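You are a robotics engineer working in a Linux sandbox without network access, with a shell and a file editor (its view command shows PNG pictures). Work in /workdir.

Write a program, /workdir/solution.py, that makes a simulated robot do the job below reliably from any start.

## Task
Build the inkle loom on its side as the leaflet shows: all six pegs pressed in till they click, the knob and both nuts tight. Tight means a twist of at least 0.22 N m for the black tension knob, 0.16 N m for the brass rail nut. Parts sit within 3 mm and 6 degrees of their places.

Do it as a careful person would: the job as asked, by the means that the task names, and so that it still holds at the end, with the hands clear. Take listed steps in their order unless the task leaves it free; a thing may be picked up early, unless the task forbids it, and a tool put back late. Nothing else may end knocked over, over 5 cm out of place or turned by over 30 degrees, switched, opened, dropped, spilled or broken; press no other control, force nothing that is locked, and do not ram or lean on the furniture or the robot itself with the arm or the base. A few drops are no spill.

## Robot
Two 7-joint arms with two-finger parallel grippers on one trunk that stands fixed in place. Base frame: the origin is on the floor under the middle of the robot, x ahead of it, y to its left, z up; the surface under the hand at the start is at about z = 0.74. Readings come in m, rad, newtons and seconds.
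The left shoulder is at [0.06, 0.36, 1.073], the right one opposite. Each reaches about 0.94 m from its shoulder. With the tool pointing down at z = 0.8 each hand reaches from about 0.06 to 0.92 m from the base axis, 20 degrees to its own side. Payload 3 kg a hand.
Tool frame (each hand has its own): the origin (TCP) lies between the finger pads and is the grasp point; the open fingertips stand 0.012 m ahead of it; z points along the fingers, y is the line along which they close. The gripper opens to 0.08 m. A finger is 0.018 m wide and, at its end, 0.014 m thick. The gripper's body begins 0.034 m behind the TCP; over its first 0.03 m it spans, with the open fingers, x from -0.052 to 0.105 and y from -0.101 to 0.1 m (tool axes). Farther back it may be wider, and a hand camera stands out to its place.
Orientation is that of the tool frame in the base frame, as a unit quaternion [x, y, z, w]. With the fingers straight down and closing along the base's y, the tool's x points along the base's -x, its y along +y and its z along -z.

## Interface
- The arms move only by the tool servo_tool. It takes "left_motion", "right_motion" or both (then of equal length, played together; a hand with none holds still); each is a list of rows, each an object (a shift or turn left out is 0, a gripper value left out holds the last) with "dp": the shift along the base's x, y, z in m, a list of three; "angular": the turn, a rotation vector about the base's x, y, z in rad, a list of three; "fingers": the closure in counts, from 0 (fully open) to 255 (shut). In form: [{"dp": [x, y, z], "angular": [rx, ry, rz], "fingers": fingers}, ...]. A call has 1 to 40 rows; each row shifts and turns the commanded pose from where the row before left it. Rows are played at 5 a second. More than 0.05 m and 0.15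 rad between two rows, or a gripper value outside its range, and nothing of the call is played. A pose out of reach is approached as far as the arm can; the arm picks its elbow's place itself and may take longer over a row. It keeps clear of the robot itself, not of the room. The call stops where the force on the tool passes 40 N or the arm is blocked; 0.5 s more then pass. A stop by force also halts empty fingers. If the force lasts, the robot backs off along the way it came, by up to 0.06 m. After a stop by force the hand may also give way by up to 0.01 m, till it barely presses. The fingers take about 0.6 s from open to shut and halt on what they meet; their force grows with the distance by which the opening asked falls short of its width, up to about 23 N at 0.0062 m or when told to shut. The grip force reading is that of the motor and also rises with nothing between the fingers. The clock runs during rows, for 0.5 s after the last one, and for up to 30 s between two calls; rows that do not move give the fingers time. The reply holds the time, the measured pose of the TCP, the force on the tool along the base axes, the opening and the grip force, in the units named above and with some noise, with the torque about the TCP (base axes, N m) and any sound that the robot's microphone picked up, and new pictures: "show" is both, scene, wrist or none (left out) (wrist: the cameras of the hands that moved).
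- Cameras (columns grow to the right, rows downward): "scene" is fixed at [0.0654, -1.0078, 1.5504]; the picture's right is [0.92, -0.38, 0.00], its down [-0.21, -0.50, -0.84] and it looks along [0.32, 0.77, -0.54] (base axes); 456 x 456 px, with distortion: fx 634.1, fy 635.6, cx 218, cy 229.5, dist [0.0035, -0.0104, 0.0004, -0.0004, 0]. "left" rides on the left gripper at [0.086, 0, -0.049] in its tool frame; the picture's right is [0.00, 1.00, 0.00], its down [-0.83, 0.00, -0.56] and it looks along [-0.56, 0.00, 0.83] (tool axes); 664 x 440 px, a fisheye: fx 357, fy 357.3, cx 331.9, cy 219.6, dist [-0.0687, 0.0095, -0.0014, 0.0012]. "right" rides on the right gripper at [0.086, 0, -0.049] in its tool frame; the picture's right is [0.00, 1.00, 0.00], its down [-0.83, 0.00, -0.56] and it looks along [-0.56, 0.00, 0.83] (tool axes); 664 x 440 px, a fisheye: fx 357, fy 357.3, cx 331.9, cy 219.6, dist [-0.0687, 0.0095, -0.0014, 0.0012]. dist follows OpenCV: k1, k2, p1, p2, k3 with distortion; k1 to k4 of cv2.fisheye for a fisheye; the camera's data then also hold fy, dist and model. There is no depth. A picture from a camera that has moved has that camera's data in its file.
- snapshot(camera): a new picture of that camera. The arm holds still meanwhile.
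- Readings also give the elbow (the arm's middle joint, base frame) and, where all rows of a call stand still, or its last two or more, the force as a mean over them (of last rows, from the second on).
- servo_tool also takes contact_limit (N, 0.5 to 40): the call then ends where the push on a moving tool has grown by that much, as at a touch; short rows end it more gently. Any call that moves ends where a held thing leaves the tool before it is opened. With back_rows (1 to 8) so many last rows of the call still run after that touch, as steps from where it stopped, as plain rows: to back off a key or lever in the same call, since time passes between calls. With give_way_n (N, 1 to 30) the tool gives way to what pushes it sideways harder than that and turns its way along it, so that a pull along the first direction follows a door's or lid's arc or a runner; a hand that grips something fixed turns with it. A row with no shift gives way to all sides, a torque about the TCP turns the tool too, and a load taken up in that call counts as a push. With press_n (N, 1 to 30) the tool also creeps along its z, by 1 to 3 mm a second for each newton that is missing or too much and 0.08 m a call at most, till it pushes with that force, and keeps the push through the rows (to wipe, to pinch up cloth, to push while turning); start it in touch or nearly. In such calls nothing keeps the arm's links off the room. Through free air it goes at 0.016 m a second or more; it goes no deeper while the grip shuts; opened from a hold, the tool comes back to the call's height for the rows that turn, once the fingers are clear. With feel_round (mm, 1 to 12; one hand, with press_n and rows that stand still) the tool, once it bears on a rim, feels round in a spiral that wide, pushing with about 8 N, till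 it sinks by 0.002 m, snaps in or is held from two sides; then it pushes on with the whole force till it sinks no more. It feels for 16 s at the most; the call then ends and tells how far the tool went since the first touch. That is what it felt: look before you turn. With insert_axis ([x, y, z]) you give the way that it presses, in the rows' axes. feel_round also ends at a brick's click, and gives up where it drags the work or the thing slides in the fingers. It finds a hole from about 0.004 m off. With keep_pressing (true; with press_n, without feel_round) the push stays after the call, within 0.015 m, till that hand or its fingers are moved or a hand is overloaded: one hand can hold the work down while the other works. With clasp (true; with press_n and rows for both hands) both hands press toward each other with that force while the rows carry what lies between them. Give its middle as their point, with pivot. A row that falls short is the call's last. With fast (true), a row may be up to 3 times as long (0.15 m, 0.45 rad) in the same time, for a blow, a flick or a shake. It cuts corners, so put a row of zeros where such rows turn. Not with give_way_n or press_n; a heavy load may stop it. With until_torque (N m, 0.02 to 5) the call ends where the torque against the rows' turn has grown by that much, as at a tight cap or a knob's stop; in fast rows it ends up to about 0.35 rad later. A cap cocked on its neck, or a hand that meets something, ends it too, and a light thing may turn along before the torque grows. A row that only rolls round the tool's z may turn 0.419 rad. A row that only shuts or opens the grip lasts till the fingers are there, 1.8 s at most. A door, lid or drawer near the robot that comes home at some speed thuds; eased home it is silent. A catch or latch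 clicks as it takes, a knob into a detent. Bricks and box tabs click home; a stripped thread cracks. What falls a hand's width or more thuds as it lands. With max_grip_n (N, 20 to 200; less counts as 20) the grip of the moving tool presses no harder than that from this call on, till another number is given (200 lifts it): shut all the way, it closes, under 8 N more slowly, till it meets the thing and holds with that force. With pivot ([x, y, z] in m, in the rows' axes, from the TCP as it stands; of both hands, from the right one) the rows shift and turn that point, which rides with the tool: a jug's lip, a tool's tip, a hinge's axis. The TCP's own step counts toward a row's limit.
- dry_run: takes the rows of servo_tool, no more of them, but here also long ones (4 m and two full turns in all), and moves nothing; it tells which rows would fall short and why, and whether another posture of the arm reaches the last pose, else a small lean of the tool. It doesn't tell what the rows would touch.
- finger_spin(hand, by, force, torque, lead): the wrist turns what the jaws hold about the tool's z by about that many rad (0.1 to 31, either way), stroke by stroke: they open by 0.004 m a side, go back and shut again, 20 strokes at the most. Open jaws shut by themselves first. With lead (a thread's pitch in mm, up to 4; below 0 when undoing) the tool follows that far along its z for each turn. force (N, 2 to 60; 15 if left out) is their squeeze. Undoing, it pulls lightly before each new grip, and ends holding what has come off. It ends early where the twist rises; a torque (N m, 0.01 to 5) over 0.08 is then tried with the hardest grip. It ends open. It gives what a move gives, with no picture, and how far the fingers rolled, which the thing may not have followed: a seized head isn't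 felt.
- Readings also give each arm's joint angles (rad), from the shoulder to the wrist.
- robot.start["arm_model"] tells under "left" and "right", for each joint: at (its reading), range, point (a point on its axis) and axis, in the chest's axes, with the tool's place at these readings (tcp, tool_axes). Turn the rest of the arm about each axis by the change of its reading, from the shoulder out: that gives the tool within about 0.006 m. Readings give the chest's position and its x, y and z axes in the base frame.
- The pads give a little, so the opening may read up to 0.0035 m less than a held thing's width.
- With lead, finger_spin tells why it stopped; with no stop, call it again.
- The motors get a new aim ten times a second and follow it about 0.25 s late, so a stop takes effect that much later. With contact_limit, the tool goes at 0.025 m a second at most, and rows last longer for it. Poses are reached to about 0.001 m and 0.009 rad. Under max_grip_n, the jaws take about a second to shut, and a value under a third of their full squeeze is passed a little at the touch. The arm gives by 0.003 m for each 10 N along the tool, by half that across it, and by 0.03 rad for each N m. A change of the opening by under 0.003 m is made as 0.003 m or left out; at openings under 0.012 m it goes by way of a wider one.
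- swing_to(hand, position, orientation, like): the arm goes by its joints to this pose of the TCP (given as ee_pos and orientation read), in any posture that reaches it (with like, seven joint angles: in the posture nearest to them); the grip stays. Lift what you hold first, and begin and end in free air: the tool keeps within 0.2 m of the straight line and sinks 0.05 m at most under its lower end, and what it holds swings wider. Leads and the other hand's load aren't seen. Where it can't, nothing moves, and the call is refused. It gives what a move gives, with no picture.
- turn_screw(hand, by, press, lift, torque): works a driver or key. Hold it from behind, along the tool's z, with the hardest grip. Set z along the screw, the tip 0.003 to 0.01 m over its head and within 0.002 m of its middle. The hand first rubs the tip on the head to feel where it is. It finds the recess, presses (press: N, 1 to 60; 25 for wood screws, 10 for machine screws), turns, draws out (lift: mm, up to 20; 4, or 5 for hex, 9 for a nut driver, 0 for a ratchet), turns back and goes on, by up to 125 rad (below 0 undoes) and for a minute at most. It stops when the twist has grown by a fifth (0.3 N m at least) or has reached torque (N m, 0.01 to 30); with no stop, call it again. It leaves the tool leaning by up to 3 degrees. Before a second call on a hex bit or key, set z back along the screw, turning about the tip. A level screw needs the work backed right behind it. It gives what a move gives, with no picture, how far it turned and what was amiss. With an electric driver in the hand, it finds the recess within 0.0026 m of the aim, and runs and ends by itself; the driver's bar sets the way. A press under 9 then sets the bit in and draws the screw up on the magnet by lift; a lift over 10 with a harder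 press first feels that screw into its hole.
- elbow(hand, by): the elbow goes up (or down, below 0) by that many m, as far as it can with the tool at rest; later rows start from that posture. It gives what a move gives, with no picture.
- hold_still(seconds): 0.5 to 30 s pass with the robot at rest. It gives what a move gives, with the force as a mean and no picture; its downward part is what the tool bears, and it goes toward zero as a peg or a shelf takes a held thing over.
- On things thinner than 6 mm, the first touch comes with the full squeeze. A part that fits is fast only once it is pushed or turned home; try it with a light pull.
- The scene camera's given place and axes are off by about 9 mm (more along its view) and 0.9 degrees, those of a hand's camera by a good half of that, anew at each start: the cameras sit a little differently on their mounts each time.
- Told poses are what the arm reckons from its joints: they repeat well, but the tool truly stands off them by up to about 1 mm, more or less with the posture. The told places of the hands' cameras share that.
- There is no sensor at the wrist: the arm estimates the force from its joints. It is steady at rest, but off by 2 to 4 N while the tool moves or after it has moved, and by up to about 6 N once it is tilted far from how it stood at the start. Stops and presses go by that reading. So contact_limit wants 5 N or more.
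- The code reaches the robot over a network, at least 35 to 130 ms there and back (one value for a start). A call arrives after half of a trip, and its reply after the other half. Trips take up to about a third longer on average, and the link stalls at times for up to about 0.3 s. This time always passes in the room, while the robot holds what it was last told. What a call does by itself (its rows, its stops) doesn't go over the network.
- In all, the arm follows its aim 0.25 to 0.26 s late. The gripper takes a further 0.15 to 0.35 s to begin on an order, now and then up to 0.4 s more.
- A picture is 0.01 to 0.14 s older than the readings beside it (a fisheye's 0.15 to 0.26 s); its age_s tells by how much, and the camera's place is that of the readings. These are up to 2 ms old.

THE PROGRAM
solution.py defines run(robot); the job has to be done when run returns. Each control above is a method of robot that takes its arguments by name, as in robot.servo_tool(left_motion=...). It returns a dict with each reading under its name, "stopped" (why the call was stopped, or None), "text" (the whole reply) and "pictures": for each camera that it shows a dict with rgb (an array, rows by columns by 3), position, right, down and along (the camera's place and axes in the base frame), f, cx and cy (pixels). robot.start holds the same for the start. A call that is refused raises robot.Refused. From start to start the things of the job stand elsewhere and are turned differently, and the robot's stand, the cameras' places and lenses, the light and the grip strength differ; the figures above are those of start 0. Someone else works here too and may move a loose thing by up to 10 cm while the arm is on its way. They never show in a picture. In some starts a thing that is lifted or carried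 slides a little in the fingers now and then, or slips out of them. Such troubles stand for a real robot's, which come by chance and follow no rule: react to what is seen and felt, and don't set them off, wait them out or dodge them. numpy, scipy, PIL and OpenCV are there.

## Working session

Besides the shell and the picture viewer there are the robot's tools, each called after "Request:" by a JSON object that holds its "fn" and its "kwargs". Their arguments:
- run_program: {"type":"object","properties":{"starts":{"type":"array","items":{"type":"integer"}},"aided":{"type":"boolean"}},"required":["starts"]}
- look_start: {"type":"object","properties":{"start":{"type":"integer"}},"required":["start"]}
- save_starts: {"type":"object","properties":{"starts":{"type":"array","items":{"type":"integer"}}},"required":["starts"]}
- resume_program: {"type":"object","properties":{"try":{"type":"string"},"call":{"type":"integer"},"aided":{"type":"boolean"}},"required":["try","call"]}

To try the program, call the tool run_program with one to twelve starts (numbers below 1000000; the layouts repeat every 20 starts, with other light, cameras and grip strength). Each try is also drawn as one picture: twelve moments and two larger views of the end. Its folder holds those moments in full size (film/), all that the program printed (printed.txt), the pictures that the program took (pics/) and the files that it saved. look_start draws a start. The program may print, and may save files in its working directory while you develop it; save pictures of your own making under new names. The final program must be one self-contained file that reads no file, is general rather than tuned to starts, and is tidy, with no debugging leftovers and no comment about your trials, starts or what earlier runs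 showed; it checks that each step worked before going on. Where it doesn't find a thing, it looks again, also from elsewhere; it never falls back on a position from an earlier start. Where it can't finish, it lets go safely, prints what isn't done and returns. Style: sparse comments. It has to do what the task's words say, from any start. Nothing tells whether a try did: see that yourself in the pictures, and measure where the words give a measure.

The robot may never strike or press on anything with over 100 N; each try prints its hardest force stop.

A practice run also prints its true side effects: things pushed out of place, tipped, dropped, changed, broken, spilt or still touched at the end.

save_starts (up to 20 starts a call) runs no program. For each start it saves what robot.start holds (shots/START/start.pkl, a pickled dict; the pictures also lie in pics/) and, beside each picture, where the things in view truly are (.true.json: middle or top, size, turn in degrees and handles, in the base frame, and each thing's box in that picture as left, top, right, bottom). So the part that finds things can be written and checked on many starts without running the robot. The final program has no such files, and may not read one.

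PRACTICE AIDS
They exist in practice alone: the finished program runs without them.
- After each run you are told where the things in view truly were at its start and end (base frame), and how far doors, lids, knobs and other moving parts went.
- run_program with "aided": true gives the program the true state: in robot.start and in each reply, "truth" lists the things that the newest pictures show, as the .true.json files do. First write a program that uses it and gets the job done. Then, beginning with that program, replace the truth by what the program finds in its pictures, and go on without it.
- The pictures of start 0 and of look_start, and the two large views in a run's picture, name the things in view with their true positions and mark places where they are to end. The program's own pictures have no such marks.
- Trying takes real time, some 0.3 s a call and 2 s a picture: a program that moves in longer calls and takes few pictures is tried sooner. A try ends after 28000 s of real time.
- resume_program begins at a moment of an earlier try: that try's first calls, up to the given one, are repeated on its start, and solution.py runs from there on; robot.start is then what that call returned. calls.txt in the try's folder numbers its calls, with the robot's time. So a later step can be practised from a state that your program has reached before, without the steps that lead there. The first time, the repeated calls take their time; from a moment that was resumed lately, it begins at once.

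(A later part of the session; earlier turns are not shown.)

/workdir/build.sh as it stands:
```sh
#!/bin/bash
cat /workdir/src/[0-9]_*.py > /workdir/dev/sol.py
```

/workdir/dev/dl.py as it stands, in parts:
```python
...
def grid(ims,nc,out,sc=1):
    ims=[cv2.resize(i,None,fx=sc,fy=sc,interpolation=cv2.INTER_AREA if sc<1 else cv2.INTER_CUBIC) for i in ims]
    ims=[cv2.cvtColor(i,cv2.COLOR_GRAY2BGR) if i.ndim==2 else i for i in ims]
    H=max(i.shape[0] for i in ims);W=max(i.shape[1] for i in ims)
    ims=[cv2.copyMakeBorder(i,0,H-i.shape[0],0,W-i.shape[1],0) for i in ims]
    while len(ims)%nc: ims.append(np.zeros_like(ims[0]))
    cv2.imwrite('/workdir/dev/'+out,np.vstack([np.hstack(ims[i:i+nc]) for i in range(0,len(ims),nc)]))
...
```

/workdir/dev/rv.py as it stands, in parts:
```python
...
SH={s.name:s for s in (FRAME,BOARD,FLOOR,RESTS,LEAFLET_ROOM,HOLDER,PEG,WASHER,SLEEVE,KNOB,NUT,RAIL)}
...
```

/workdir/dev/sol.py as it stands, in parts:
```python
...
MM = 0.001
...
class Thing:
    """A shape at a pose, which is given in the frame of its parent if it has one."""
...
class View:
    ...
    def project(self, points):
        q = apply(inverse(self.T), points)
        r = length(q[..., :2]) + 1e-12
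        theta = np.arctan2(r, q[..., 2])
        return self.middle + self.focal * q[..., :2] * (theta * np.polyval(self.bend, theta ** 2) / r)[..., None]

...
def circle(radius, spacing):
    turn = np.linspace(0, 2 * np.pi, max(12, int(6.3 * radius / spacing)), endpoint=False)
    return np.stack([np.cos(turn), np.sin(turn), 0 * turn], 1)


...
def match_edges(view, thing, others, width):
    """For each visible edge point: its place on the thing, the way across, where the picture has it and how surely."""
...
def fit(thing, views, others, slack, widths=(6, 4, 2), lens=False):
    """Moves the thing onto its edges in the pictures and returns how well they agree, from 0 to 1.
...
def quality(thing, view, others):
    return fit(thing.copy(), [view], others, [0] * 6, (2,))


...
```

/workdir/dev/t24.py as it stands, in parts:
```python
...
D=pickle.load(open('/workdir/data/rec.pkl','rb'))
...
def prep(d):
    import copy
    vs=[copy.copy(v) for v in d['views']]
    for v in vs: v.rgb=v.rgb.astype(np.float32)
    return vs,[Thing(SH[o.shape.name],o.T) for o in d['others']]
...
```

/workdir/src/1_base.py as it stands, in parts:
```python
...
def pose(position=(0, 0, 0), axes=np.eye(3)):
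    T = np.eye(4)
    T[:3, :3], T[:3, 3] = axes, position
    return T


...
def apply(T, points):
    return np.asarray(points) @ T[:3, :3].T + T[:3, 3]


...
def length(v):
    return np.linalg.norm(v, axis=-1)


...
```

```bash
cd /workdir; head -c 29000 src/7_job.py
```

```text
# ---------------------------------------------------------------- handling parts

YAWS = np.radians(np.arange(0, 360, 15))
PITCHES = (0, -0.2, 0.25, -0.4, 0.5, -0.55, 0.65, 0.78, 0.9)
LIFTS = np.array([4, 5.5, 7, 8.5, 10, 11.5, 13]) * MM
ABOUT_FACE, UPSIDE_DOWN = pose(axes=rot(Z * np.pi)), pose(axes=DOWN)
# Heights in mm of a part's origin over the frame: where it meets its seat, and where it ends.
Seat = namedtuple("Seat", "at entry home")
# local is the part's pose in the tool's frame; lean is the hand's tilt at which it would stand upright.
Grasp = namedtuple("Grasp", "arm hand local lean merit")


def girth(part):
    return 2 * part.shape.solids[0].half[1]


def gape(part):
    return girth(part) + 0.013


def stroke(part):
    return girth(part), gape(part)


def nearest_pitch(lean):
    return np.clip(lean, min(PITCHES), max(PITCHES))


def rise(hand):
    """The steepest way up in the plane of the fingers."""
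    return unit(Z - hand[2, 1] * hand[:3, 1])


def upright(local, axes, point):
    """The hand's pose, turned as little as may be from the axes, that holds a part upright at the point."""
    axes = turn_onto(axes @ local[:3, 2], Z) @ axes
    return pose(point - axes @ local[:3, 3], axes)


def round_grips(part):
    """Ways to take a round part: the lean, the part's pose and the hand's poses."""
    either_way = part.shape in (WASHER, SLEEVE)
    for T in (part.T, part.T @ UPSIDE_DOWN)[:1 + either_way]:
        axis = T[:3, 2]
        if either_way and axis[2] < -0.1:
            continue
        heights = {PEG: [-10], SLEEVE: [25]} if axis[2] > 0.7 else {PEG: [-14, -42, -68], SLEEVE: [15]}
        sides = [YAWS] if length(axis[:2]) < 0.01 else [[heading(axis)], [heading(-axis)]]
        for height, yaws in product(heights.get(part.shape, [0]), sides):
            tilt = np.arctan2(axis @ rot(Z * yaws[0])[:, 0], axis[2])
            for pitch in {*PITCHES, nearest_pitch(tilt).round(3)} if height > -20 else PITCHES[:3]:
                yield wrap(pitch - tilt), T, [pose(apply(T, Z * height * MM), hand_axes(yaw, pitch)) for yaw in yaws]


def rail_grips(rail):
    """Ways to take the rail; a grip off its middle counts as a lean, too."""
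    T = rail.T if rail.axis[2] > 0 else rail.T @ UPSIDE_DOWN
    roll = np.arcsin(T[2, 1])
    for offset, lean in product(np.arange(0, 125, 5) * MM, np.arange(0, max(abs(roll) - 0.05, 0.01), 0.08)):
        middle = T @ pose(axes=rot(-X * np.copysign(lean, roll)))
        yield lean + 4 * offset, T, [middle @ turn @ pose(side * offset * X) @ UPSIDE_DOWN
                                     for turn, side in product((pose(), ABOUT_FACE), (-1, 1))]


def awkwardness(grasp):
    return abs(grasp.lean - nearest_pitch(grasp.lean)) + 0.2 * abs(grasp.lean) - 0.3 * grasp.merit


class Handler(Bench):
    """Picks parts up and sets them down."""

    def seated(self, seat, height):
        return self.frame.T @ pose(np.array([*seat.at, height]) * MM)

    def height(self, part):
        return (part.position[2] - self.frame.position[2]) / MM

    def seat_pose(self, arm, part, local, seat):
        """The best pose for putting the part on its seat, and its merit."""
        T = self.seated(seat, max(seat.home, seat.entry - 25))
        if part is self.rail:
            poses = [T @ inverse(local), T @ ABOUT_FACE @ inverse(local)]
        else:
            poses = [upright(local, hand_axes(yaw), T[:3, 3]) for yaw in YAWS]
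        merit = self.rate(arm, poses, stroke(part), part)
        best = np.argmax([m + (m > 0) * 0.1 * (1 + T[:3, 1] @ arm.T[:3, 1]) for m, T in zip(merit, poses)])
        return poses[best], merit[best]

    def grasps(self, part):
        """Each arm's best grasp, in one list for each lean, the least lean first."""
        ways = rail_grips(part) if part is self.rail else round_grips(part)
        highest = {WASHER: 13, RAIL: 10}.get(part.shape, 11.5) * MM
        for lean, T, hands in sorted(ways, key=lambda way: abs(way[0])):
            found = []
            for arm in self.arms:
                for lift in LIFTS[(LIFTS <= highest) & (LIFTS * abs(hands[0][2, 0]) < 6.5 * MM)]:
                    poses = [shifted(hand, rise(hand) * lift) for hand in hands]
                    merit = self.rate(arm, poses, stroke(part), part)
                    if merit.max() > 0:
                        hand = poses[merit.argmax()]
                        merit = min(merit.max(), 1) - 80 * lift - length(part.position - arm.chain.shoulder)
                        found.append(Grasp(arm, hand, inverse(hand) @ T, lean, merit))
                        break
            yield found

    def fetch(self, part, seat):
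        """Takes the part in a grasp from which it can go on its seat, setting it down between if need be."""
        if part.parent in self.arms:
            if part.shape is not PEG or self.seat_pose(part.parent, part, part.local, seat)[1] > 0:
                return part.parent
            self.lay(part.parent, seat)
        for _ in range(6):
            if part.parent is None:
                self.find(part)
            options = []
            for grasps in self.grasps(part):
                options += grasps
                fitting = [grasp for grasp in grasps
                           if part.shape not in THREADS or (part.axis[2] > 0.9999 and abs(grasp.lean) < 0.01)]
                merits = [self.seat_pose(grasp.arm, part, grasp.local, seat)[1] for grasp in fitting]
                ranked = [(grasp.merit + min(merit, 1), grasp) for grasp, merit in zip(fitting, merits) if merit > 0]
                if ranked:
                    return self.pick(part, max(ranked, key=lambda pair: pair[0])[1])
            if options and part is not self.rail:
                self.lay(self.pick(part, min(options, key=awkwardness)), seat)
            else:
                self.make_room(part)
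        raise Trouble(f"the {part.shape.name} won't stand upright")

    def pick(self, part, grasp):
        arm, hand, up, others = grasp.arm, grasp.hand, rise(grasp.hand), self.others(part)
        part.put(hand @ grasp.local, part.parent)
        arm.open(gape(part))
        facing = wrap(heading(np.cross(hand[:3, 1], Z)) - heading(part.position - arm.chain.shoulder))
        yaw = facing - np.copysign(np.pi / 2, facing)
        side = self.look(arm, part.position, *((0.23, yaw, 0.4) if part is self.rail else (0.16, yaw, -0.1)))
        in_holder = part.parent is self.holder
        if in_holder:
            self.sight(self.holder, side)
        self.travel(arm, shifted(part.T @ inverse(grasp.local), up * 0.055))
        views = [side, self.snap(arm)]
        if in_holder:
            self.sight(self.holder, views[1])
        hand, seen = part.T @ inverse(grasp.local), part.copy()
        turn = (0, 0, 2) if part is self.rail else (2, 2, 2) if abs(part.axis[2]) < 0.9999 else (0, 0, 0)
        fit(seen, views, others, (3, 3, 3, *turn), (10, 6, 4, 2))
        if (max if in_holder else min)(quality(seen, view, others) for view in views) < 0.22:
            raise Trouble(f"the {part.shape.name} is not where it was")
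        self.raise_out(seen)
        slew = rot(Z * rotvec(seen.T[:3, :3] @ part.T[:3, :3].T)[2])
        hand = pose(hand[:3, 3] + seen.position - part.position, slew @ hand[:3, :3])
        part.put(seen.T, part.parent)
        above = shifted(hand, up * 0.014)
        arm.creep(above)
        arm.settle(above)
        shallow = part is self.washer and grasp.local[2, 3] > 0.008
        if arm.lower(0.018 if shallow else 0.014, 0.0015 if shallow else 0.003, up):
            hand = shifted(hand, up * ((arm.T - hand)[:3, 3] @ up + 0.5 * MM))
        for _ in range(3):
            arm.settle(hand)
            local = inverse(arm.T) @ part.T
            arm.open(0)
            excess = arm.opening - girth(part)
            if -4 * MM < excess < 2.5 * MM:
                break
            arm.open(gape(part))
            hand = shifted(hand, up * np.copysign(MM, excess))
        else:
            raise Trouble(f"the fingers missed the {part.shape.name}")
        self.taken_from = Thing(part.shape, part.local, part.parent)
        long_way = local[:3, 0 if part is self.rail else 2]
        local = pose(local[:3, 3] * [1, 0, 1], turn_onto(long_way, long_way * [1, 0, 1]) @ local[:3, :3])
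        arm.load = part.put(arm.T @ local, arm)
        arm.shift(Z * 0.025, 0.006)
        return arm

    def release(self, arm, parent=None):
        part, arm.load = arm.load, None
        part.put(part.T, parent)
        arm.open(gape(part))

    def set_down(self, arm, goal, parent=None):
        self.travel(arm, shifted(goal, Z * 0.015))
        arm.settle(shifted(goal, Z * 0.015))
        if arm.lower(0.018, 0.003):
            arm.shift(Z * MM)
        self.release(arm, parent)
        arm.shift(Z * 0.04, 0.01)

    def put_back(self, arm):
        if arm.load:
            self.set_down(arm, self.taken_from.T @ inverse(arm.load.local), self.taken_from.parent)

    def free_spots(self, arm, users):
        """Spots on the board for the load, the most roomy and easily reached first."""
        spots = apply(self.board.T, list(product(np.arange(-0.06, 0.13, 0.02), np.arange(-0.33, 0.34, 0.02), [0])))
        free = Scene(self.others(self.floor, arm.load)).distances(spots + 0.005 * Z).min(0)
        far = np.max([np.min([length((spots - user.chain.shoulder)[:, :2]) for user in group], 0)
                      for group in (users, [arm])], 0)
        away = np.minimum(length(spots - self.taken_from.position), 0.06)
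        cost = 0.5 * np.maximum(far - 0.68, 0) - np.minimum(free, 0.09) - 0.3 * away
        return [tuple(spot) for spot in spots[np.argsort(cost)[:120:4]]]

    def lay(self, arm, seat):
        """Sets the load down where an arm that gets to its seat can take it again: upright, or else on its side."""
        part, straight = arm.load, shifted(UPSIDE_DOWN, Z * LIFTS[0])
        users = [user for user in self.arms if self.seat_pose(user, part, straight, seat)[1] > 0] or self.arms

        @lru_cache
        def handy(spot):
            hands = [pose(spot + 0.016 * Z, hand_axes(yaw)) for yaw in YAWS]
            return max(self.rate(user, hands, stroke(part)).max() for user in users)

        lean = np.arctan2(part.local[0, 2], -part.local[2, 2])
        limit = {PEG: -1, SLEEVE: 0.2}.get(part.shape, np.pi)
        tilts = [(wrap(pitch - lean), pitch) for pitch in {*PITCHES, nearest_pitch(lean)}]
        tilts.sort(key=lambda pair: abs(pair[0]) if abs(pair[0]) < limit else 1 + abs(abs(pair[0]) - np.pi / 2))
        for (tilt, pitch), least, spot in product(tilts[:5], (0.9, 0), self.free_spots(arm, users)):
            if handy(spot) < least:
                continue
            poses = []
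            for yaw in YAWS:
                axes = hand_axes(yaw, pitch)
                points = apply(part.local, skin(part.shape)) @ axes.T
                poses.append(pose(spot - np.array([*points.mean(0)[:2], points[:, 2].min() - 2 * MM]), axes))
            merit = self.rate(arm, poses, stroke(part))
            if abs(tilt) > 0.45:
                ends = np.array([(T @ part.local)[:3, 2] for T in poses])
                merit = np.where(merit > 0, merit + 0.5 + 0.5 * ends @ unit(arm.chain.shoulder - spot), -1)
            if merit.max() > 0:
                return self.set_down(arm, poses[merit.argmax()])
        raise Trouble(f"there is no room to set the {part.shape.name} down")

    def make_room(self, part):
        """Slides the frame away from a part that lies too close to it for the hand."""
        here, loom = self.frame.T, [thing for thing in self.things if self.frame in (thing, thing.parent)]
        around, beams = Scene(self.others(self.floor, part, *loom)), skin(Shape("beams", FRAME.solids[:4]), 0.012)
        points = apply(part.T, skin(part.shape, 0.02))
        rest = np.array([thing.position for thing in self.small if thing not in loom] + [part.position])
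        tight = min(around.clearance(apply(here, beams)), 0.008) - MM
        touching = min(Scene([self.frame]).clearance(points), 0) - 0.004

        def moved(motion):
            middle = apply(here, LOOM.solids[0].centre)
            return pose(middle + [*motion[:2], 0], rot(Z * motion[2])) @ pose(-middle) @ here

        def room(motion):
            box = Scene([Thing(LOOM, moved(motion))])
            return (min(box.distances(points).min(), 0.06) + 0.3 * np.minimum(box.distances(rest), 0.07).sum()
                    - 0.05 * length(motion * [1, 1, 0.3]))

        def free(T):
            on_board = abs(apply(inverse(self.board.T) @ T, LOOM.solids[0].centre)[:2]) < [0.09, 0.24]
            return (on_board.all() and around.clearance(apply(T, beams)) > tight
                    and Scene([Thing(FRAME, T)]).clearance(points) > touching)

        motions = np.mgrid[-0.1:0.11:0.01, -0.16:0.17:0.02, -0.45:0.46:0.075].reshape(3, -1).T
        gains = np.array([room(motion) for motion in motions]) - room(np.zeros(3))
        for motion in motions[np.argsort(-gains)][:(gains > 0.01).sum() * (points[:, 2].min() < FRAME_Z - 0.005)]:
            if all(free(moved(motion * share)) for share in np.linspace(1, 0.1, 10)):
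                way = [moved(motion * share) for share in np.linspace(0, 1, 31)]
                grips = [self.hold(arm, way[::10], loom) for arm in self.arms]
                if all(grip is not None for grip in grips):
                    return self.slide(way, grips)
        raise Trouble(f"the fingers can't get at the {part.shape.name}")

    def hold(self, arm, way, loom):
        """A pose, in the frame's axes, from which the hand can lead its end by the post or by the rail."""
        end = np.sign(self.frame.T[1, 0] * arm.chain.shoulder[1])
        x, z, yaws = (130, POST_TOP + 9, (0, np.pi)) if self.rail in loom else (160, POST_TOP - 5, YAWS)
        for pitch in (0, 0.25, -0.25):
            grips = [pose(np.array([end * x, 0, z]) * MM, hand_axes(yaw, pitch)) for yaw in yaws]
            merit = np.min([self.rate(arm, [T @ grip for grip in grips], (0.045,), *loom) for T in way], 0)
            if merit.max() > 0:
                return grips[merit.argmax()]

    def slide(self, way, grips):
        for arm, grip in zip(self.arms, grips):
            arm.open(0.045)
            (self.travel if arm is self.left else self.cross)(arm, shifted(self.frame.T @ grip, Z * 0.04))
            self.sight(self.frame, self.snap(arm))
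            arm.creep(self.frame.T @ grip)
            arm.settle(self.frame.T @ grip)
        for arm in self.arms:
            arm.open(0)
        rows = {arm.side + "_motion": arm.rows([T @ inverse(way[0]) @ arm.T for T in way[1:]]) for arm in self.arms}
        self.left.call("servo_tool", contact_limit=25, **rows)
        self.frame.put(min(way, key=lambda T: length((T @ grips[0] - self.left.T)[:3, 3])))
        for arm in self.arms:
            arm.open(0.045)
        self.find_plate(self.frame)


# ---------------------------------------------------------------- the job

# Where to try next, in mm along the hand's x and y, when a part has missed its seat.
SEARCH = [(0, 0), (0, 0), (1.3, 0), (-1.3, 0), (0, 1.3), (0, -1.3), (2.6, 0), (-2.6, 0),
          (1.5, 1.5), (-1.5, -1.5), (1.5, -1.5), (-1.5, 1.5)]
SLIDES = (0, 2.5, 5, 7.5)
TRIES = 10
THREADS = {KNOB: (1.25, 0.28), NUT: (1.0, 0.2)}


class Job(Handler):
    def sight_load(self, arm, view, slack, drops=(0,)):
        """Follows the held part, which may have slid in the fingers; slack counts in its own axes."""
        part = arm.load
        seen = Thing(part.shape, pose(), part.copy())
        starts = [shifted(part.T, -Z * drop * MM) for drop in drops]
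        if fit_best(seen, starts, [view], self.others(part), slack, (12, 7, 4, 2), lead=0.15) > 0.2:
            part.put(seen.T, arm)

    def sight_peg(self, arm, hand):
        """Follows the held peg close to this pose, but where the green board lies behind it rather than wood."""
        scene = Scene([self.board, *self.others(self.floor, arm.load)])
        halo = apply(arm.load.local, skin(Shape("halo", [rod(28, (-96, -35), "plain")]), 0.008)) - CAMERA
        hand = raised(hand, SAFE_Z + 0.095)
        shifts = sorted(np.mgrid[-0.2:0.21:0.025, -0.2:0.21:0.025, 0:1].reshape(3, -1).T, key=length)
        goals = [shifted(hand, by) for by in shifts]
        green = [np.mean(scene.cast(apply(T, CAMERA), unit(halo @ T[:3, :3].T))[1] == "green") for T in goals]
        usable = self.room(arm, goals) > 0.18
        self.travel(arm, goals[np.argmax(green - length(shifts) + usable)])
        self.sight_load(arm, self.snap(arm), (0.5, 0.5, 1, 2.5, 2.5, 0), SLIDES)

    def approach(self, arm, seat):
        hand, merit = self.seat_pose(arm, arm.load, arm.load.local, seat)
        if merit < 0:
            raise Trouble(f"the {arm.load.shape.name} can't get to its seat in this grasp")
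        if arm.load.shape is PEG:
            self.sight_peg(arm, hand)
        self.travel(arm, shifted(hand, Z * (seat.entry + 22 - max(seat.home, seat.entry - 25)) * MM))

    def engage(self, arm, seat):
        """Brings a round part over its seat and lowers it until it has entered."""
        part, clicks = arm.load, arm.clicks
        is_peg, hover = part.shape is PEG, 8 if part.shape is PEG else 4
        for k, (x, y) in enumerate(SEARCH):
            if k == 0 or is_peg:
                self.approach(arm, seat)
                view = self.snap(arm)
            if k < 2 and not is_peg:
                self.sight_load(arm, view, (0.4 + 0.3 * k, 0.4 + 0.3 * k, 0.8, 1.5, 1.5, 0), (0,) if k else SLIDES)
            self.sight(self.frame, view)
            across = unit(arm.T[:3, 1] * [1, 1, 0])
            point = self.seated(seat, seat.entry + hover)[:3, 3] + (x * np.cross(across, Z) + y * across) * MM
            goal = upright(part.local, arm.T[:3, :3], point)
            arm.creep(goal)
            arm.settle(goal, apply(part.local, Z * skin(part.shape)[:, 2].min()))
            bears = arm.lower((hover + 7 + 3 * is_peg) * MM)
            # In its hole a peg yields to a push; beside the hole it does not.
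            if is_peg and (arm.clicks > clicks or not bears or arm.press(14) > 0.8 * MM):
                return
            if self.height(part) < seat.entry - 4:
                return
            if k == 0 and not is_peg:
                part.put(shifted(part.T, Z * MM * (seat.entry - self.height(part))), arm)
            arm.shift(Z * MM * hover)
            view = self.snap(arm)
            try:
                self.sight(self.frame, view)
            except Trouble:
                # The frame has come up with the part, so the part is on it after all.
                arm.lower(hover * MM)
                return
        raise Trouble(f"the {part.shape.name} does not find its seat")

    def engage_rail(self, arm, seat):
        """Lowers the rail onto both studs. An end that misses tips it in the fingers, which shows."""
        rail, slack, hung = self.rail, (0.1, 0.5, 3, 0, 3, 0.5), np.ones(2)
        self.approach(arm, seat)
        for x, y in SEARCH[1:]:
            view = self.snap(arm)
            self.sight_load(arm, view, slack, SLIDES)
            self.sight(self.frame, view)
            T = self.seated(seat, seat.entry + 4)
            if T[:3, 0] @ rail.T[:3, 0] < 0:
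                T = T @ ABOUT_FACE
            aside = y * hung
            nudge = pose(np.array([x, aside.mean(), 0]) * MM, rot(Z * (aside[1] - aside[0]) / (2 * STUDS[1][0])))
            goal = T @ nudge @ inverse(rail.local)
            arm.creep(goal)
            arm.settle(goal, rail.local[:3, 3], 0.002)
            arm.lower(0.011)
            self.sight_load(arm, self.snap(arm), slack)
            ends = apply(inverse(self.frame.T) @ rail.T, np.array([(*at, 0) for at in STUDS]) * MM)[:, 2] / MM
            hung = ends > seat.entry - 3
            if not hung.any():
                return
            arm.shift(Z * 0.025, 0.008)
        raise Trouble("the rail does not find its studs")

    def gauge(self, part, seat, view, least=0.25):
        """How many mm above its home the part stands on its seat, or None if it is not seen there."""
        self.sight(self.frame, view)
        seen = Thing(part.shape, pose(), self.frame)
        starts = [self.seated(seat, height) for height in np.arange(seat.home, min(seat.entry, seat.home + 13), 3)]
        slack = {PEG: (1.5, 1.5, 3, 2, 2, 0), RAIL: (0.4, 0.4, 3, 1, 3, 0.2)}.get(part.shape, (0.4, 0.4, 3, 1, 1, 0))
        if fit_best(seen, starts, [view], self.others(part), slack, (6, 4, 2)) > least:
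            part.put(seen.T, self.frame)
            return self.height(part) - seat.home

    def inspect(self, arm, part, seat):
        arm.shift(Z * 0.05, 0.015)
        gap = self.gauge(part, seat, self.snap(arm))
        for yaw in (-0.9, 0.9):
            if gap is None:
                gap = self.gauge(part, seat, self.look(arm, self.seated(seat, seat.home)[:3, 3], 0.18, yaw, 0.1))
        if gap is None:
            part.put(pose([*part.position[:2], BOARD_Z]))
            raise Trouble(f"the {part.shape.name} is not on its seat")
        return gap

    def straddle(self, part, seat, openings, above):
        """Puts a hand over a part that is on its seat, the TCP so many mm above the part's origin."""
        poses = [pose(part.position + Z * above * MM, hand_axes(yaw)) for yaw in YAWS]
        merits = [(self.rate(arm, poses, openings, part), arm) for arm in self.arms]
        merit, arm = max(merits, key=lambda pair: pair[0].max())
        if merit.max() < 0:
            raise Trouble(f"no hand gets at the {part.shape.name}")
        goal = poses[merit.argmax()]
        arm.open(max(openings))
        self.travel(arm, shifted(goal, Z * 0.04))
        self.gauge(part, seat, self.snap(arm))
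        goal[:2, 3] = part.position[:2]
        arm.creep(goal)
        arm.settle(goal)
        return arm

    def press_in(self, peg, seat):
        """Presses a peg home in the grip or, if that does not make it click, with the fingertips."""
        clicks = self.left.clicks + self.right.clicks
        if peg.parent is not self.frame:
            arm = self.fetch(peg, seat)
            self.engage(arm, seat)
            if self.left.clicks + self.right.clicks == clicks:
                arm.press(17)
            self.release(arm, self.frame)
            arm.shift(Z * 0.03)
        if self.left.clicks + self.right.clicks == clicks:
            arm = self.straddle(peg, seat, (0,), 20)
            if not arm.lower(0.012 + (self.height(peg) - seat.home) * MM):
                peg.put(pose([*peg.position[:2], BOARD_Z]))
                raise Trouble("the peg is not in its hole")
            arm.press(32)
            gap = arm.T[2, 3] - 0.012 - self.seated(seat, seat.home)[2, 3]
            arm.shift(Z * 0.03)
            if self.left.clicks + self.right.clicks == clicks and gap > 1.5 * MM:
                raise Trouble("the peg is not home")

    def slip_on(self, part, seat):
        if part.parent is self.frame and self.height(part) < seat.home + 2:
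            return
        arm = self.fetch(part, seat)
        (self.engage_rail if part is self.rail else self.engage)(arm, seat)
        drops = np.arange(0, self.height(part) - seat.home + 4, 2) * MM
        free = self.rate(arm, [shifted(arm.T, -Z * drop) for drop in drops], stroke(part), part) > 0
        arm.lower(drops[np.cumprod(free).sum() - 1] * free[0], 0.003)
        if self.height(part) > seat.entry - (5 if part is self.rail else 15):
            raise Trouble(f"the {part.shape.name} sticks on its way down")
        self.release(arm, self.frame)
        if self.inspect(arm, part, seat) > 2:
            raise Trouble(f"the {part.shape.name} is not home")

    def screw_on(self, part, seat):
        lead, torque = THREADS[part.shape]
        if part.parent is self.frame:
            arm = self.straddle(part, seat, stroke(part), 4)
        else:
            arm = self.fetch(part, seat)
            self.engage(arm, seat)
            arm.lower(0.006)
            arm.load = None
            part.put(part.T, self.frame)
        for _ in range(8):
            stopped = arm.call("finger_spin", hand=arm.side, by=4 * np.pi, lead=lead, torque=torque)["stopped"]
            gap = self.gauge(part, seat, self.snap(arm))
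            if gap is None:
                break
            arm.settle(pose(self.seated(seat, seat.home + gap + 4)[:3, 3], turn_onto(arm.T[:3, 2], -Z) @ arm.T[:3, :3]))
            if stopped and gap < 1.5:
                self.tighten(arm, part, seat)
                if self.inspect(arm, part, seat) < 2:
                    return
                break
        self.inspect(arm, part, seat)
        raise Trouble(f"the {part.shape.name} is not tight")

    def tighten(self, arm, part, seat):
        """Turns on with the hardest grip until the frame turns along or the fingers must have slipped."""
        centre, start = self.seated(seat, 0)[:3, 3], heading(self.frame.T[:3, 0])
        rolls = [pose(centre, rot(-Z * turn)) @ pose(-centre) for turn in (0.04, 0.08)]
        arm.open(0)
        with suppress(Trouble):
            for _ in range(8):
                arm.play([{"angular": [0, 0, -0.02]}] * 4)
                self.sight(self.frame, self.snap(arm), *[roll @ self.frame.T for roll in rolls])
                if abs(wrap(heading(self.frame.T[:3, 0]) - start)) > 0.04:
                    break
        arm.open(gape(part))

    def steps(self):
        holes = sorted(HOLES, key=lambda at: -length(self.seated(Seat(at, 0, 0), 0)[:3, 3] - self.left.chain.shoulder))
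        return [*[(self.press_in, peg, Seat(at, 91, 80)) for peg, at in zip(self.pegs, holes)],
                (self.slip_on, self.washer, Seat(BOLT, BOLT_TIP + 1.5, 1.5)),
                (self.slip_on, self.sleeve, Seat(BOLT, BOLT_TIP + 35, 38)),
                (self.screw_on, self.knob, Seat(BOLT, BOLT_TIP + 11.5, 84.5)),
                (self.slip_on, self.rail, Seat((0, 0), STUD_TIP + 6, POST_TOP + 6)),
                *[(self.screw_on, nut, Seat(at, STUD_TIP + 11.5, POST_TOP + 23.5))
                  for nut, at in zip(self.nuts, STUDS)]]

    def recover(self, part, seat):
        """Sees where things are now. A load is put back, unless it is a peg or it was the frame that had moved."""
        before = self.seated(seat, 0)
        self.find_plate(self.frame)
        if part.shape is not PEG and length((self.seated(seat, 0) - before)[:3, 3]) < 0.005:
            for arm in self.arms:
                self.put_back(arm)
        spot = self.seated(seat, seat.home)[:3, 3]
        if part.parent in (None, self.frame) and length((part.position - spot)[:2]) < 0.02:
            views = [self.look(self.nearest(spot), spot, 0.2, yaw, 0.1) for yaw in (-0.9, 0.9)]
            if None in [self.gauge(part, seat, view, 0.35) for view in views]:
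                part.put(pose([*spot[:2], BOARD_Z]))
        if part.shape is PEG:
            self.count_pegs()

    def attempt(self, step, *task):
        for count in range(TRIES):
            self.margin = MARGIN * 0.8 ** count
            try:
                if count and task:
                    self.recover(*task)
                return step(*task)
            except self.mishaps as trouble:
                if count == TRIES - 1:
                    raise
                print(f"Trying again, as {trouble}.")

    def build(self):
        todo = [*self.pegs, self.washer, self.sleeve, self.knob, self.rail, *self.nuts]
        try:
            self.attempt(self.survey)
            for step, part, seat in self.steps():
                self.attempt(step, part, seat)
                part.put(self.seated(seat, seat.home), self.frame)
                todo.remove(part)
            print("The loom is built.")
        except self.mishaps as trouble:
            print(f"Giving up, as {trouble}. Not done: {', '.join(part.shape.name for part in todo)}.")
        for action, arm in product((self.put_back, self.put_back, self.park), self.arms):
            with suppress(*self.mishaps):
                action(arm)


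def run(robot):
    Job(robot).build()
```

```bash
cd /workdir; tail -c +29001 src/7_job.py; cd dev; cat t24.py t25.py t26.py mk_rec.py stub.py; ls
```

```text
from rv import *
from multiprocessing import Pool
np.set_printoptions(precision=1,suppress=True,linewidth=200)
D=pickle.load(open('/workdir/data/rec.pkl','rb'))
MID={'peg':(0,0,-45.5),'knob':(0,0,-3),'nut':(0,0,-3)}
def prep(d):
    import copy
    vs=[copy.copy(v) for v in d['views']]
    for v in vs: v.rgb=v.rgb.astype(np.float32)
    return vs,[Thing(SH[o.shape.name],o.T) for o in d['others']]
def one(k):
    d=D[k]; vs,others=prep(d); shape=SH[d['name']]
    g=np.array(d['truth']['centre'])+np.random.RandomState(k).normal(0,0.003,3)
    t,q=recognise(shape,vs,g,others)
    e=(apply(t.T,np.array(MID.get(d['name'],(0,0,0)))*MM)-d['truth']['centre'])*1000
    tilt=np.degrees(angle(t.axis,Z)); dt=abs(tilt-d['truth']['tilt'])
    if d['name'] in('washer','sleeve','peg'): dt=min(dt,abs(180-tilt-d['truth']['tilt']))
    return k,q,e,tilt,dt
if __name__=='__main__':
    cv2.setNumThreads(1)
    ks=[k for k,d in enumerate(D) if len(sys.argv)<2 or d['name'] in sys.argv[1:]]
    R=Pool(2).map(one,ks); Q={}
    for k,q,e,tilt,dt in R:
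        d=D[k]; bad=q<0.36 or length(e)>3.5 or dt>8
        if bad: print(k,d['id'],d['name'],'q%.2f'%q,e,'tilt %.0f/%d'%(tilt,d['truth']['tilt']))
        else: Q.setdefault((d['name'],int(round(d['truth']['tilt']/45)*45)),[]).append(q)
    for k in sorted(Q): print(k,len(Q[k]),'min %.2f mean %.2f'%(min(Q[k]),np.mean(Q[k])))
from t24 import *
ims=[]
for k in map(int,sys.argv[1:]):
    d=D[k]; vs,others=prep(d); shape=SH[d['name']]; stuff=shape.solids[0].stuff
    t,q=recognise(shape,vs,np.array(d['truth']['centre']),others)
    row=[]
    for v in vs:
        u=v.project(np.array(d['truth']['centre'])).astype(int); R=85 if d['name'] in('sleeve','peg') else 55
        im=bgr(v,0.8); like=v.likeness(stuff)
        local=match_edges(v,t,others,2)[0]
        for p in v.project(apply(t.T,local)): cv2.circle(im,(int(p[0]*16),int(p[1]*16)),6,(0,0,255),-1,cv2.LINE_AA,4)
        l3=np.repeat(np.uint8(like*255)[...,None],3,2); l3[v.hidden([o.only(stuff) for o in others]),0]=160
        for x in (im,l3): row.append(cv2.resize(np.pad(x,((R,R),(R,R),(0,0)))[u[1]:u[1]+2*R,u[0]:u[0]+2*R],(190,190),interpolation=cv2.INTER_CUBIC))
    ims.append(label(np.hstack(row),'%d q%.2f'%(k,q)))
grid(ims,2,'a.png',1)
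from t24 import *
import sol
f0=sol.fit
def f(thing,*a,**k):
    b=thing.position.copy(); ax=thing.axis.copy(); r=f0(thing,*a,**k); print('  start',(b-c)*1000,ax,'->',(thing.position-c)*1000,thing.axis,'%.2f'%r); return r
sol.fit=f
for k in map(int,sys.argv[1:]):
    d=D[k]; vs,others=prep(d); shape=SH[d['name']]; c=np.array(d['truth']['centre']); print(k)
    for v in vs: print([((p-c)*1000,round(s,2)) for p,s in blobs(v,shape,[o.only(shape.solids[0].stuff) for o in others],c[2]) if length(p-c)<0.08])
    recognise(shape,vs,c,others)
import os
from rv import *
import re,glob
NAMES={'peg':'warp peg','washer':'steel loom washer','sleeve':'dark tension sleeve','knob':'black tension knob','nut':'brass rail nut'}
D=[]
for f in sorted(glob.glob('/workdir/runs/0[23]?_start*/log.txt')):
    r,s=re.search(r'(\d+)_start(\d+)',f).groups(); r=int(r)
    if r<25 or not os.path.exists(f.replace('log.txt','views.pkl')): continue
    try: V=load(r,s)
    except Exception as e: print(f,e); continue
    seen=set()
    for m in re.finditer(r'examine (\w+) \[#\d+ p(\d+)',open(f).read()):
        n=int(m[2])
        if n+2 not in V: continue
        a,b=V[n+1],V[n+2]; target=crossing([a,b],[a.middle,b.middle],np.array([0.5,0,0.76]))
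        T=[x for x in b.truth if x['name']==NAMES[m[1]] and length(x['centre']-target)<0.05 and x['centre'][2]<0.8]
        if not T: continue
        t=min(T,key=lambda x:length(x['centre']-target)); key=(m[1],*np.round(t['centre'],2))
        if key in seen: continue
        seen.add(key)
        me=min(named(b,m[1]),key=lambda x:length(x.position-target))
        D.append(dict(id=f'{r}:{s}:{n+1},{n+2}',name=m[1],views=[a,b],others=[o for o in b.things if o is not me],prior=me.T,truth=t,target=target))
for d in D:
    for v in d['views']: v.rgb=v.rgb.astype(np.uint8); v.truth=None; v.things=None; v.held=None
pickle.dump(D,open('/workdir/data/rec.pkl','wb'))
import collections; print(collections.Counter((d['name'],int(round(d['truth']['tilt']/15)*15)) for d in D))
import sys; sys.path.insert(0,'/workdir/dev')
from drive import *
def run(robot): drive(robot)
__pycache__
a.png
b.png
ba.py
cam.py
col.pkl
col.py
collect.py
dims.py
dims2.py
dl.py
drive.py
drops.py
e1.py
ed.py
ex.py
fix0.npy
fix0left.npy
fix0right.npy
geo.py
good.pkl
knob.png
lab.py
leaf.png
leaf.py
leafs.png
lg.sh
m_scene0.png
m_scene1.png
mc_nut.npy
mc_washer.npy
mk_lay.py
mk_rec.py
mont.py
nut.png
off.py
parts.pkl
pegs.pkl
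pegstat.py
rv.py
sleeve.png
sol.py
stub.py
t.py
t1.py
t10.py
t11.py
t12.py
t13.py
t14.py
t15.py
t16.py
t17.py
t18.py
t19.py
t2.py
t20.py
t21.py
t22.py
t23.py
t24.py
t25.py
t26.py
t3.py
t4.py
t5.py
t6.py
t7.py
t8.py
t9.py
tab.py
top.png
touch.py
tp.py
washer.png
```

```bash
cd /workdir; ./build.sh; cd dev; time python3 t24.py; python3 t26.py 8 206
```

```text
8 25:13:43,44 sleeve q0.20 [-1.4 -0.6  8.9] tilt 90/0
16 25:17:42,43 sleeve q0.40 [-0.2  0.3  6.4] tilt 0/0
32 25:24:43,44 peg q0.12 [-16.8  12.1  30. ] tilt 86/90
40 25:25:100,101 nut q0.34 [ 6.9 -3.8 -6.9] tilt 0/0
54 25:31:45,46 peg q0.11 [-21.8  -0.6  -0.1] tilt 90/90
56 25:9:72,73 peg q0.18 [-6.7 -1.4  0.9] tilt 90/113
57 25:9:110,111 peg q0.12 [-3.4  0.8  6.4] tilt 90/90
84 27:24:42,43 sleeve q0.31 [-1.1  0.8  3.9] tilt 90/90
95 27:27:43,44 sleeve q0.19 [ 1.1 -1.3  6.7] tilt 90/0
101 27:28:47,48 knob q0.32 [ 1.3 -0.2  0.7] tilt 0/0
110 27:31:41,42 sleeve q0.26 [-1. -3.  7.] tilt 0/0
120 27:34:86,87 nut q0.45 [-0.8 -1.1 -1.4] tilt 33/90
136 29:1004:41,42 sleeve q0.29 [-5.1  2.   7.1] tilt 90/90
144 29:1008:64,65 knob q0.31 [-0.8  1.   0.6] tilt 0/0
166 29:1014:44,45 peg q0.17 [ 1.7  1.  -1.6] tilt 90/43
202 31:108:132,133 peg q0.16 [0.8 1.2 2.3] tilt 90/90
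206 32:112:47,48 sleeve q0.17 [ 2.6 -3.4  4.6] tilt 90/0
212 32:113:53,54 knob q0.17 [  5.3   1.1 -10.1] tilt 35/27
214 32:113:68,69 knob q0.21 [ 11.8  -1.7 -30.4] tilt 23/154
215 32:113:77,78 knob q0.14 [ 1.5 -0.9 10.8] tilt 84/90
219 32:113:130,131 nut q0.49 [ 0.8 -1.3 -3.1] tilt 0/90
240 32:117:48,49 sleeve q0.38 [-0.8 -0.8  5.7] tilt 0/0
246 32:118:53,54 knob q0.23 [ 13.4   9.6 -15.5] tilt 20/29
258 32:120:47,48 sleeve q0.18 [-2.3  0.5 11.5] tilt 90/0
268 32:122:47,48 sleeve q0.09 [ 6.4 -1.4  8.2] tilt 90/0
('knob', 0) 55 min 0.42 mean 0.54
('knob', 45) 3 min 0.39 mean 0.49
('knob', 180) 1 min 0.43 mean 0.43
('nut', 0) 90 min 0.62 mean 0.77
('nut', 45) 8 min 0.48 mean 0.70
('nut', 90) 5 min 0.59 mean 0.64
('nut', 180) 7 min 0.60 mean 0.67
('peg', 90) 8 min 0.42 mean 0.54
('sleeve', 0) 33 min 0.63 mean 0.73
('washer', 0) 44 min 0.48 mean 0.57
('washer', 45) 1 min 0.55 mean 0.55
8
[(array([ 5.7, -5.2,  0. ]), np.float64(0.98))]
[(array([2.7, 7.5, 0. ]), np.float64(0.98))]
  start [-0.6  1.1  1.8] [0. 0. 1.] -> [-0.3  0.4 -0.2] [-0. -0.  1.] 0.18
  start [-0.6  2.4 10.7] [0.5 0.9 0. ] -> [-0.1  1.1  9.2] [ 0.6  0.8 -0.1] 0.24
  start [-0.6  2.4 10.7] [-0.5 -0.9  0. ] -> [-0.1  1.1  9.2] [-0.6 -0.8  0.1] 0.24
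  start [-2.2 -1.6 11.9] [-0.5  0.9  0. ] -> [-1.5 -2.4 11.2] [-0.5  0.9 -0. ] 0.11
  start [-2.2 -1.6 11.9] [ 0.5 -0.9  0. ] -> [-1.4 -2.2 11.4] [ 0.5 -0.9  0. ] 0.11
  start [ 0.8 -0.4  9.6] [-0.9  0.5  0. ] -> [-0.1 -0.4  8.8] [-0.8  0.5  0.1] 0.09
  start [ 0.8 -0.4  9.6] [ 0.9 -0.5  0. ] -> [-0.1 -0.4  8.7] [ 0.8 -0.5 -0.1] 0.09
  start [-0.1  1.1  9.2] [ 0.6  0.8 -0. ] -> [-1.3 -0.6  8.9] [ 0.6  0.8 -0. ] 0.25
206
[(array([ 5.4, -5.8,  0. ]), np.float64(0.98))]
[(array([3.4, 5.7, 0. ]), np.float64(0.98))]
  start [0.  0.3 1.1] [0. 0. 1.] -> [ 0.  -0.1 -0.7] [-0. -0.  1.] 0.16
  start [-0.8  1.9 10. ] [0.5 0.9 0. ] -> [1.  1.8 6.8] [ 0.5  0.9 -0. ] 0.20
  start [-0.8  1.9 10. ] [-0.5 -0.9  0. ] -> [1.  1.8 6.8] [-0.5 -0.9  0. ] 0.20
  start [-1.2 -2.1 10.3] [-0.5  0.9  0. ] -> [ 1.4 -1.7  6.6] [-0.5  0.8  0.1] 0.24
  start [-1.2 -2.1 10.3] [ 0.5 -0.9  0. ] -> [ 1.4 -1.7  6.6] [ 0.5 -0.8 -0.1] 0.24
  start [ 1.4 -0.7  8.2] [-0.9  0.5  0. ] -> [-0.5 -0.8  7.4] [-0.8  0.5  0. ] 0.07
  start [ 1.4 -0.7  8.2] [ 0.9 -0.5  0. ] -> [-0.5 -0.6  7.3] [ 0.8 -0.6 -0. ] 0.07
  start [ 1.4 -1.7  6.6] [ 0.5 -0.8 -0. ] -> [ 2.6 -3.4  4.6] [ 0.5 -0.8 -0. ] 0.22
real	1m1.490s
user	1m51.628s
sys	0m4.234s
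```

```bash
cd /workdir/dev; cat > t27.py <<'E'
from t24 import *
ims=[]
for k in map(int,sys.argv[1:]):
    d=D[k]; vs,others=prep(d); shape=SH[d['name']]; c=np.array(d['truth']['centre'])
    print(k,[(o.shape.name,((o.position-c)*1000).round()) for o in others if length(o.position-c)<0.12])
    t=Thing(shape,pose(c))
    print(fit(t,vs,others,(6,6,6,20,20,20),(6,4,3,2)),(t.position-c)*1000, [quality(t,v,others) for v in vs],[quality(t,v,[]) for v in vs])
    for v in vs:
        local,normal,seen,score,kind=match_edges(v,t,others,2)
        print(len(local),[(int((kind==j).sum()),round(float(score[kind==j].mean()),2)) for j in range(3) if (kind==j).any()], v.lens.grey)
        u=v.project(c).astype(int); R=85; S=3
        im=cv2.resize(np.pad(bgr(v,0.8),((R,R),(R,R),(0,0)))[u[1]:u[1]+2*R,u[0]:u[0]+2*R],None,fx=S,fy=S,interpolation=cv2.INTER_CUBIC)
        for p,s in zip(v.project(apply(t.T,local)),score):
            q=(p-u+R+0.5)*S; cv2.circle(im,(int(q[0]),int(q[1])),2,(0,int(255*s),int(255*(1-s))),-1)
        ims.append(im)
grid(ims,2,'a.png',1)
E
python3 t27.py 8 206
```

```text
8 []
0.8060336307158388 [-0.4  0.5 -0.3] [0.7492246351374351, 0.7867831518467164] [0.7492246351374351, 0.7867831518467164]
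208 [(153, 0.9), (27, 0.36), (28, 0.98)] [-0.  -0.2  4.3]
192 [(140, 0.95), (26, 0.38), (26, 0.98)] [-0.  -0.2  4.3]
206 [('nut', array([-61.,  32., -27.]))]
0.7639622587758825 [ 0.1  0.  -0.7] [0.7111920030475074, 0.7376796546604243] [0.7111920030475074, 0.7376796546604243]
203 [(149, 0.87), (26, 0.34), (28, 0.97)] [-0.  -0.1  4.6]
190 [(139, 0.93), (25, 0.37), (26, 0.97)] [-0.  -0.1  4.6]
```

View /workdir/dev/a.png

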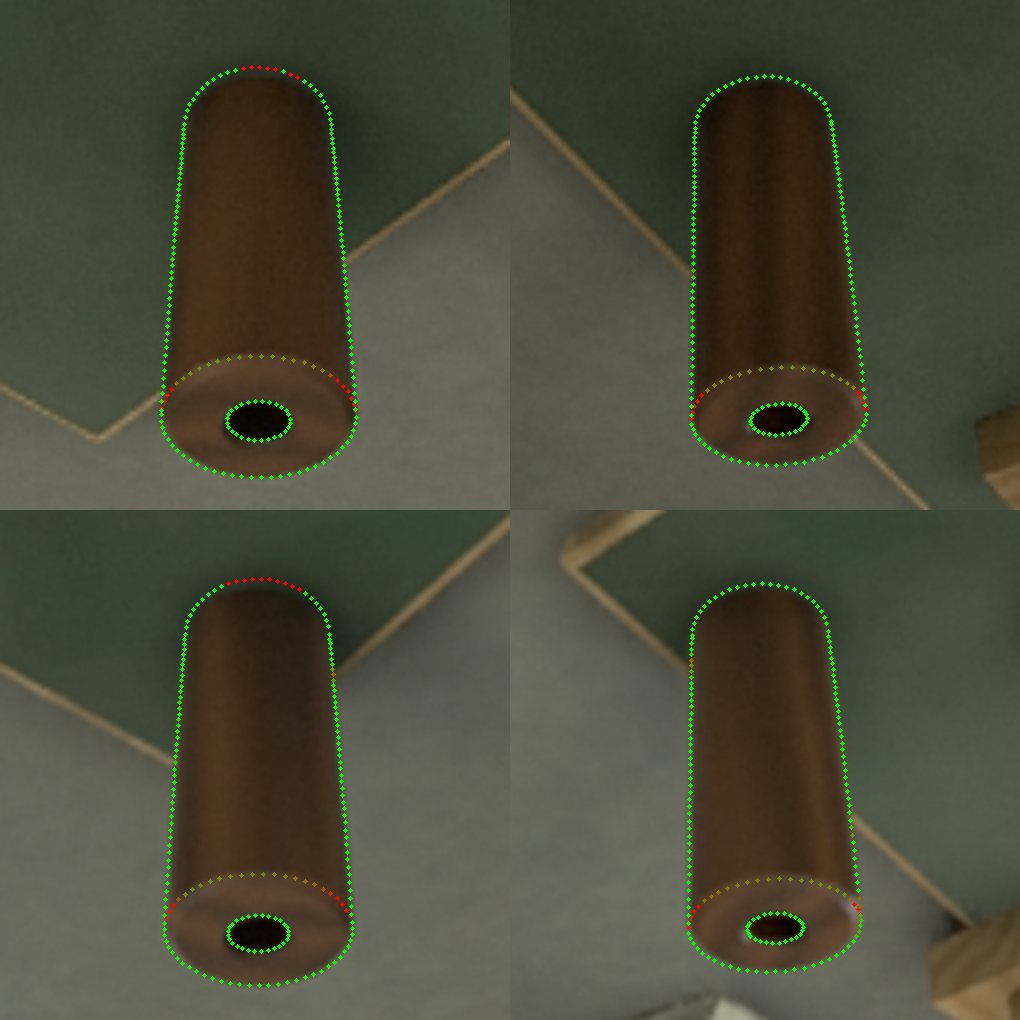

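```bash
cd /workdir/dev; cat > t28.py <<'E'
from t24 import *
np.set_printoptions(precision=2)
k=8
d=D[k]; vs,others=prep(d); shape=SH[d['name']]; c=np.array(d['truth']['centre'])
for off in ([0,0,0],[-0.6,1.1,1.8],[-0.6,1.1,5],[-3,3,5],[3,3,8],[0,0,12]):
  for W in ((6,4,3,2),(12,8,5,3,2)):
    t=Thing(shape,pose(c+np.array(off)*MM))
    q=fit(t,vs,others,(6,6,6,20,20,20),W)
    print(off,W,round(q,2),(t.position-c)*1000,t.axis,[round(quality(t,v,others),2) for v in vs])
E
python3 t28.py; cat rv.py | head -40
```

```text
[0, 0, 0] (6, 4, 3, 2) 0.81 [-0.44  0.55 -0.25] [-0.   -0.01  1.  ] [0.75, 0.79]
[0, 0, 0] (12, 8, 5, 3, 2) 0.72 [-0.41  0.51 -0.22] [-0. -0.  1.] [0.76, 0.78]
[-0.6, 1.1, 1.8] (6, 4, 3, 2) 0.25 [-0.23  0.38 -0.15] [-0.01 -0.    1.  ] [0.78, 0.74]
[-0.6, 1.1, 1.8] (12, 8, 5, 3, 2) 0.81 [-0.43  0.55 -0.25] [-0.   -0.01  1.  ] [0.75, 0.79]
[-0.6, 1.1, 5] (6, 4, 3, 2) 0.73 [-0.46  0.45 -0.01] [-0.01 -0.    1.  ] [0.75, 0.75]
[-0.6, 1.1, 5] (12, 8, 5, 3, 2) 0.81 [-0.44  0.56 -0.25] [-0.   -0.01  1.  ] [0.75, 0.79]
[-3, 3, 5] (6, 4, 3, 2) 0.72 [-0.64  0.72  0.49] [-0.01  0.01  1.  ] [0.77, 0.59]
[-3, 3, 5] (12, 8, 5, 3, 2) 0.16 [-0.25  0.36 -0.16] [-0.01  0.    1.  ] [0.78, 0.74]
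[3, 3, 8] (6, 4, 3, 2) 0.31 [0.44 2.08 7.43] [0.04 0.05 1.  ] [0.2, 0.44]
[3, 3, 8] (12, 8, 5, 3, 2) 0.62 [-0.52  0.51  1.64] [-0.  0.  1.] [0.61, 0.61]
[0, 0, 12] (6, 4, 3, 2) 0.43 [-0.44  0.48 11.3 ] [ 0.   -0.01  1.  ] [0.41, 0.44]
[0, 0, 12] (12, 8, 5, 3, 2) 0.17 [-0.39  0.4   6.31] [ 0.01 -0.01  1.  ] [0.47, 0.44]
from dl import *
import sol
SH={s.name:s for s in (FRAME,BOARD,FLOOR,RESTS,LEAFLET_ROOM,HOLDER,PEG,WASHER,SLEEVE,KNOB,NUT,RAIL)}
def load(run,start):
    d=pickle.load(open(f'/workdir/runs/{run:03d}_start{start}/views.pkl','rb')); lens={}
    for k,(e,g) in d['lens'].items(): lens[k]=Lens(); lens[k].error,lens[k].grey=e,g
    V={}
    for x in d['views']:
        if x['picture']['rgb'].ndim<3: x['picture']['rgb']=cv2.imdecode(x['picture']['rgb'],1)
        v=View(x['picture'],Thing(finger_shape(x['opening']),x['T']),lens[x['side']]); v.truth=x['truth']; v.side=x['side']
        v.things=[Thing(SH[n],T) for n,T,held in x['things']]; v.held=[t for t,(n,T,h) in zip(v.things,x['things']) if h]; V[x['n']]=v
    return V
def named(v,n): return [t for t in v.things if t.shape.name==n]
def over(v,nxt=None,names=None,g=0.8):
    im=bgr(v,g); things=(nxt or v).things
    for t in things:
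        if t.shape.name in ('leaflet',) or (names and t.shape.name not in names) or t.position[2]<0.5: continue
        try: local,n,seen,w,kind=match_edges(v,t,[o for o in things if o is not t and o.shape.name not in('floor','leaflet')],2)
        except Exception as e: continue
        for u in v.project(apply(t.T,local)): cv2.circle(im,(int(u[0]*16),int(u[1]*16)),6,(0,0,255),-1,cv2.LINE_AA,4)
    return im
if __name__=='__main__':
    ims=[]
    for a in sys.argv[2:]:
        r,s,ns=a.split(':'); V=load(int(r),s)
        for n in map(int,ns.split(',')): ims.append(label(over(V[n],V.get(n+1) if sys.argv[1]=='next' else None) if sys.argv[1]!='raw' else bgr(V[n],0.8),f'{s} p{n}'))
    grid(ims,2 if len(ims)<=4 else 3,'a.png',1 if len(ims)<=4 else 0.75)
```

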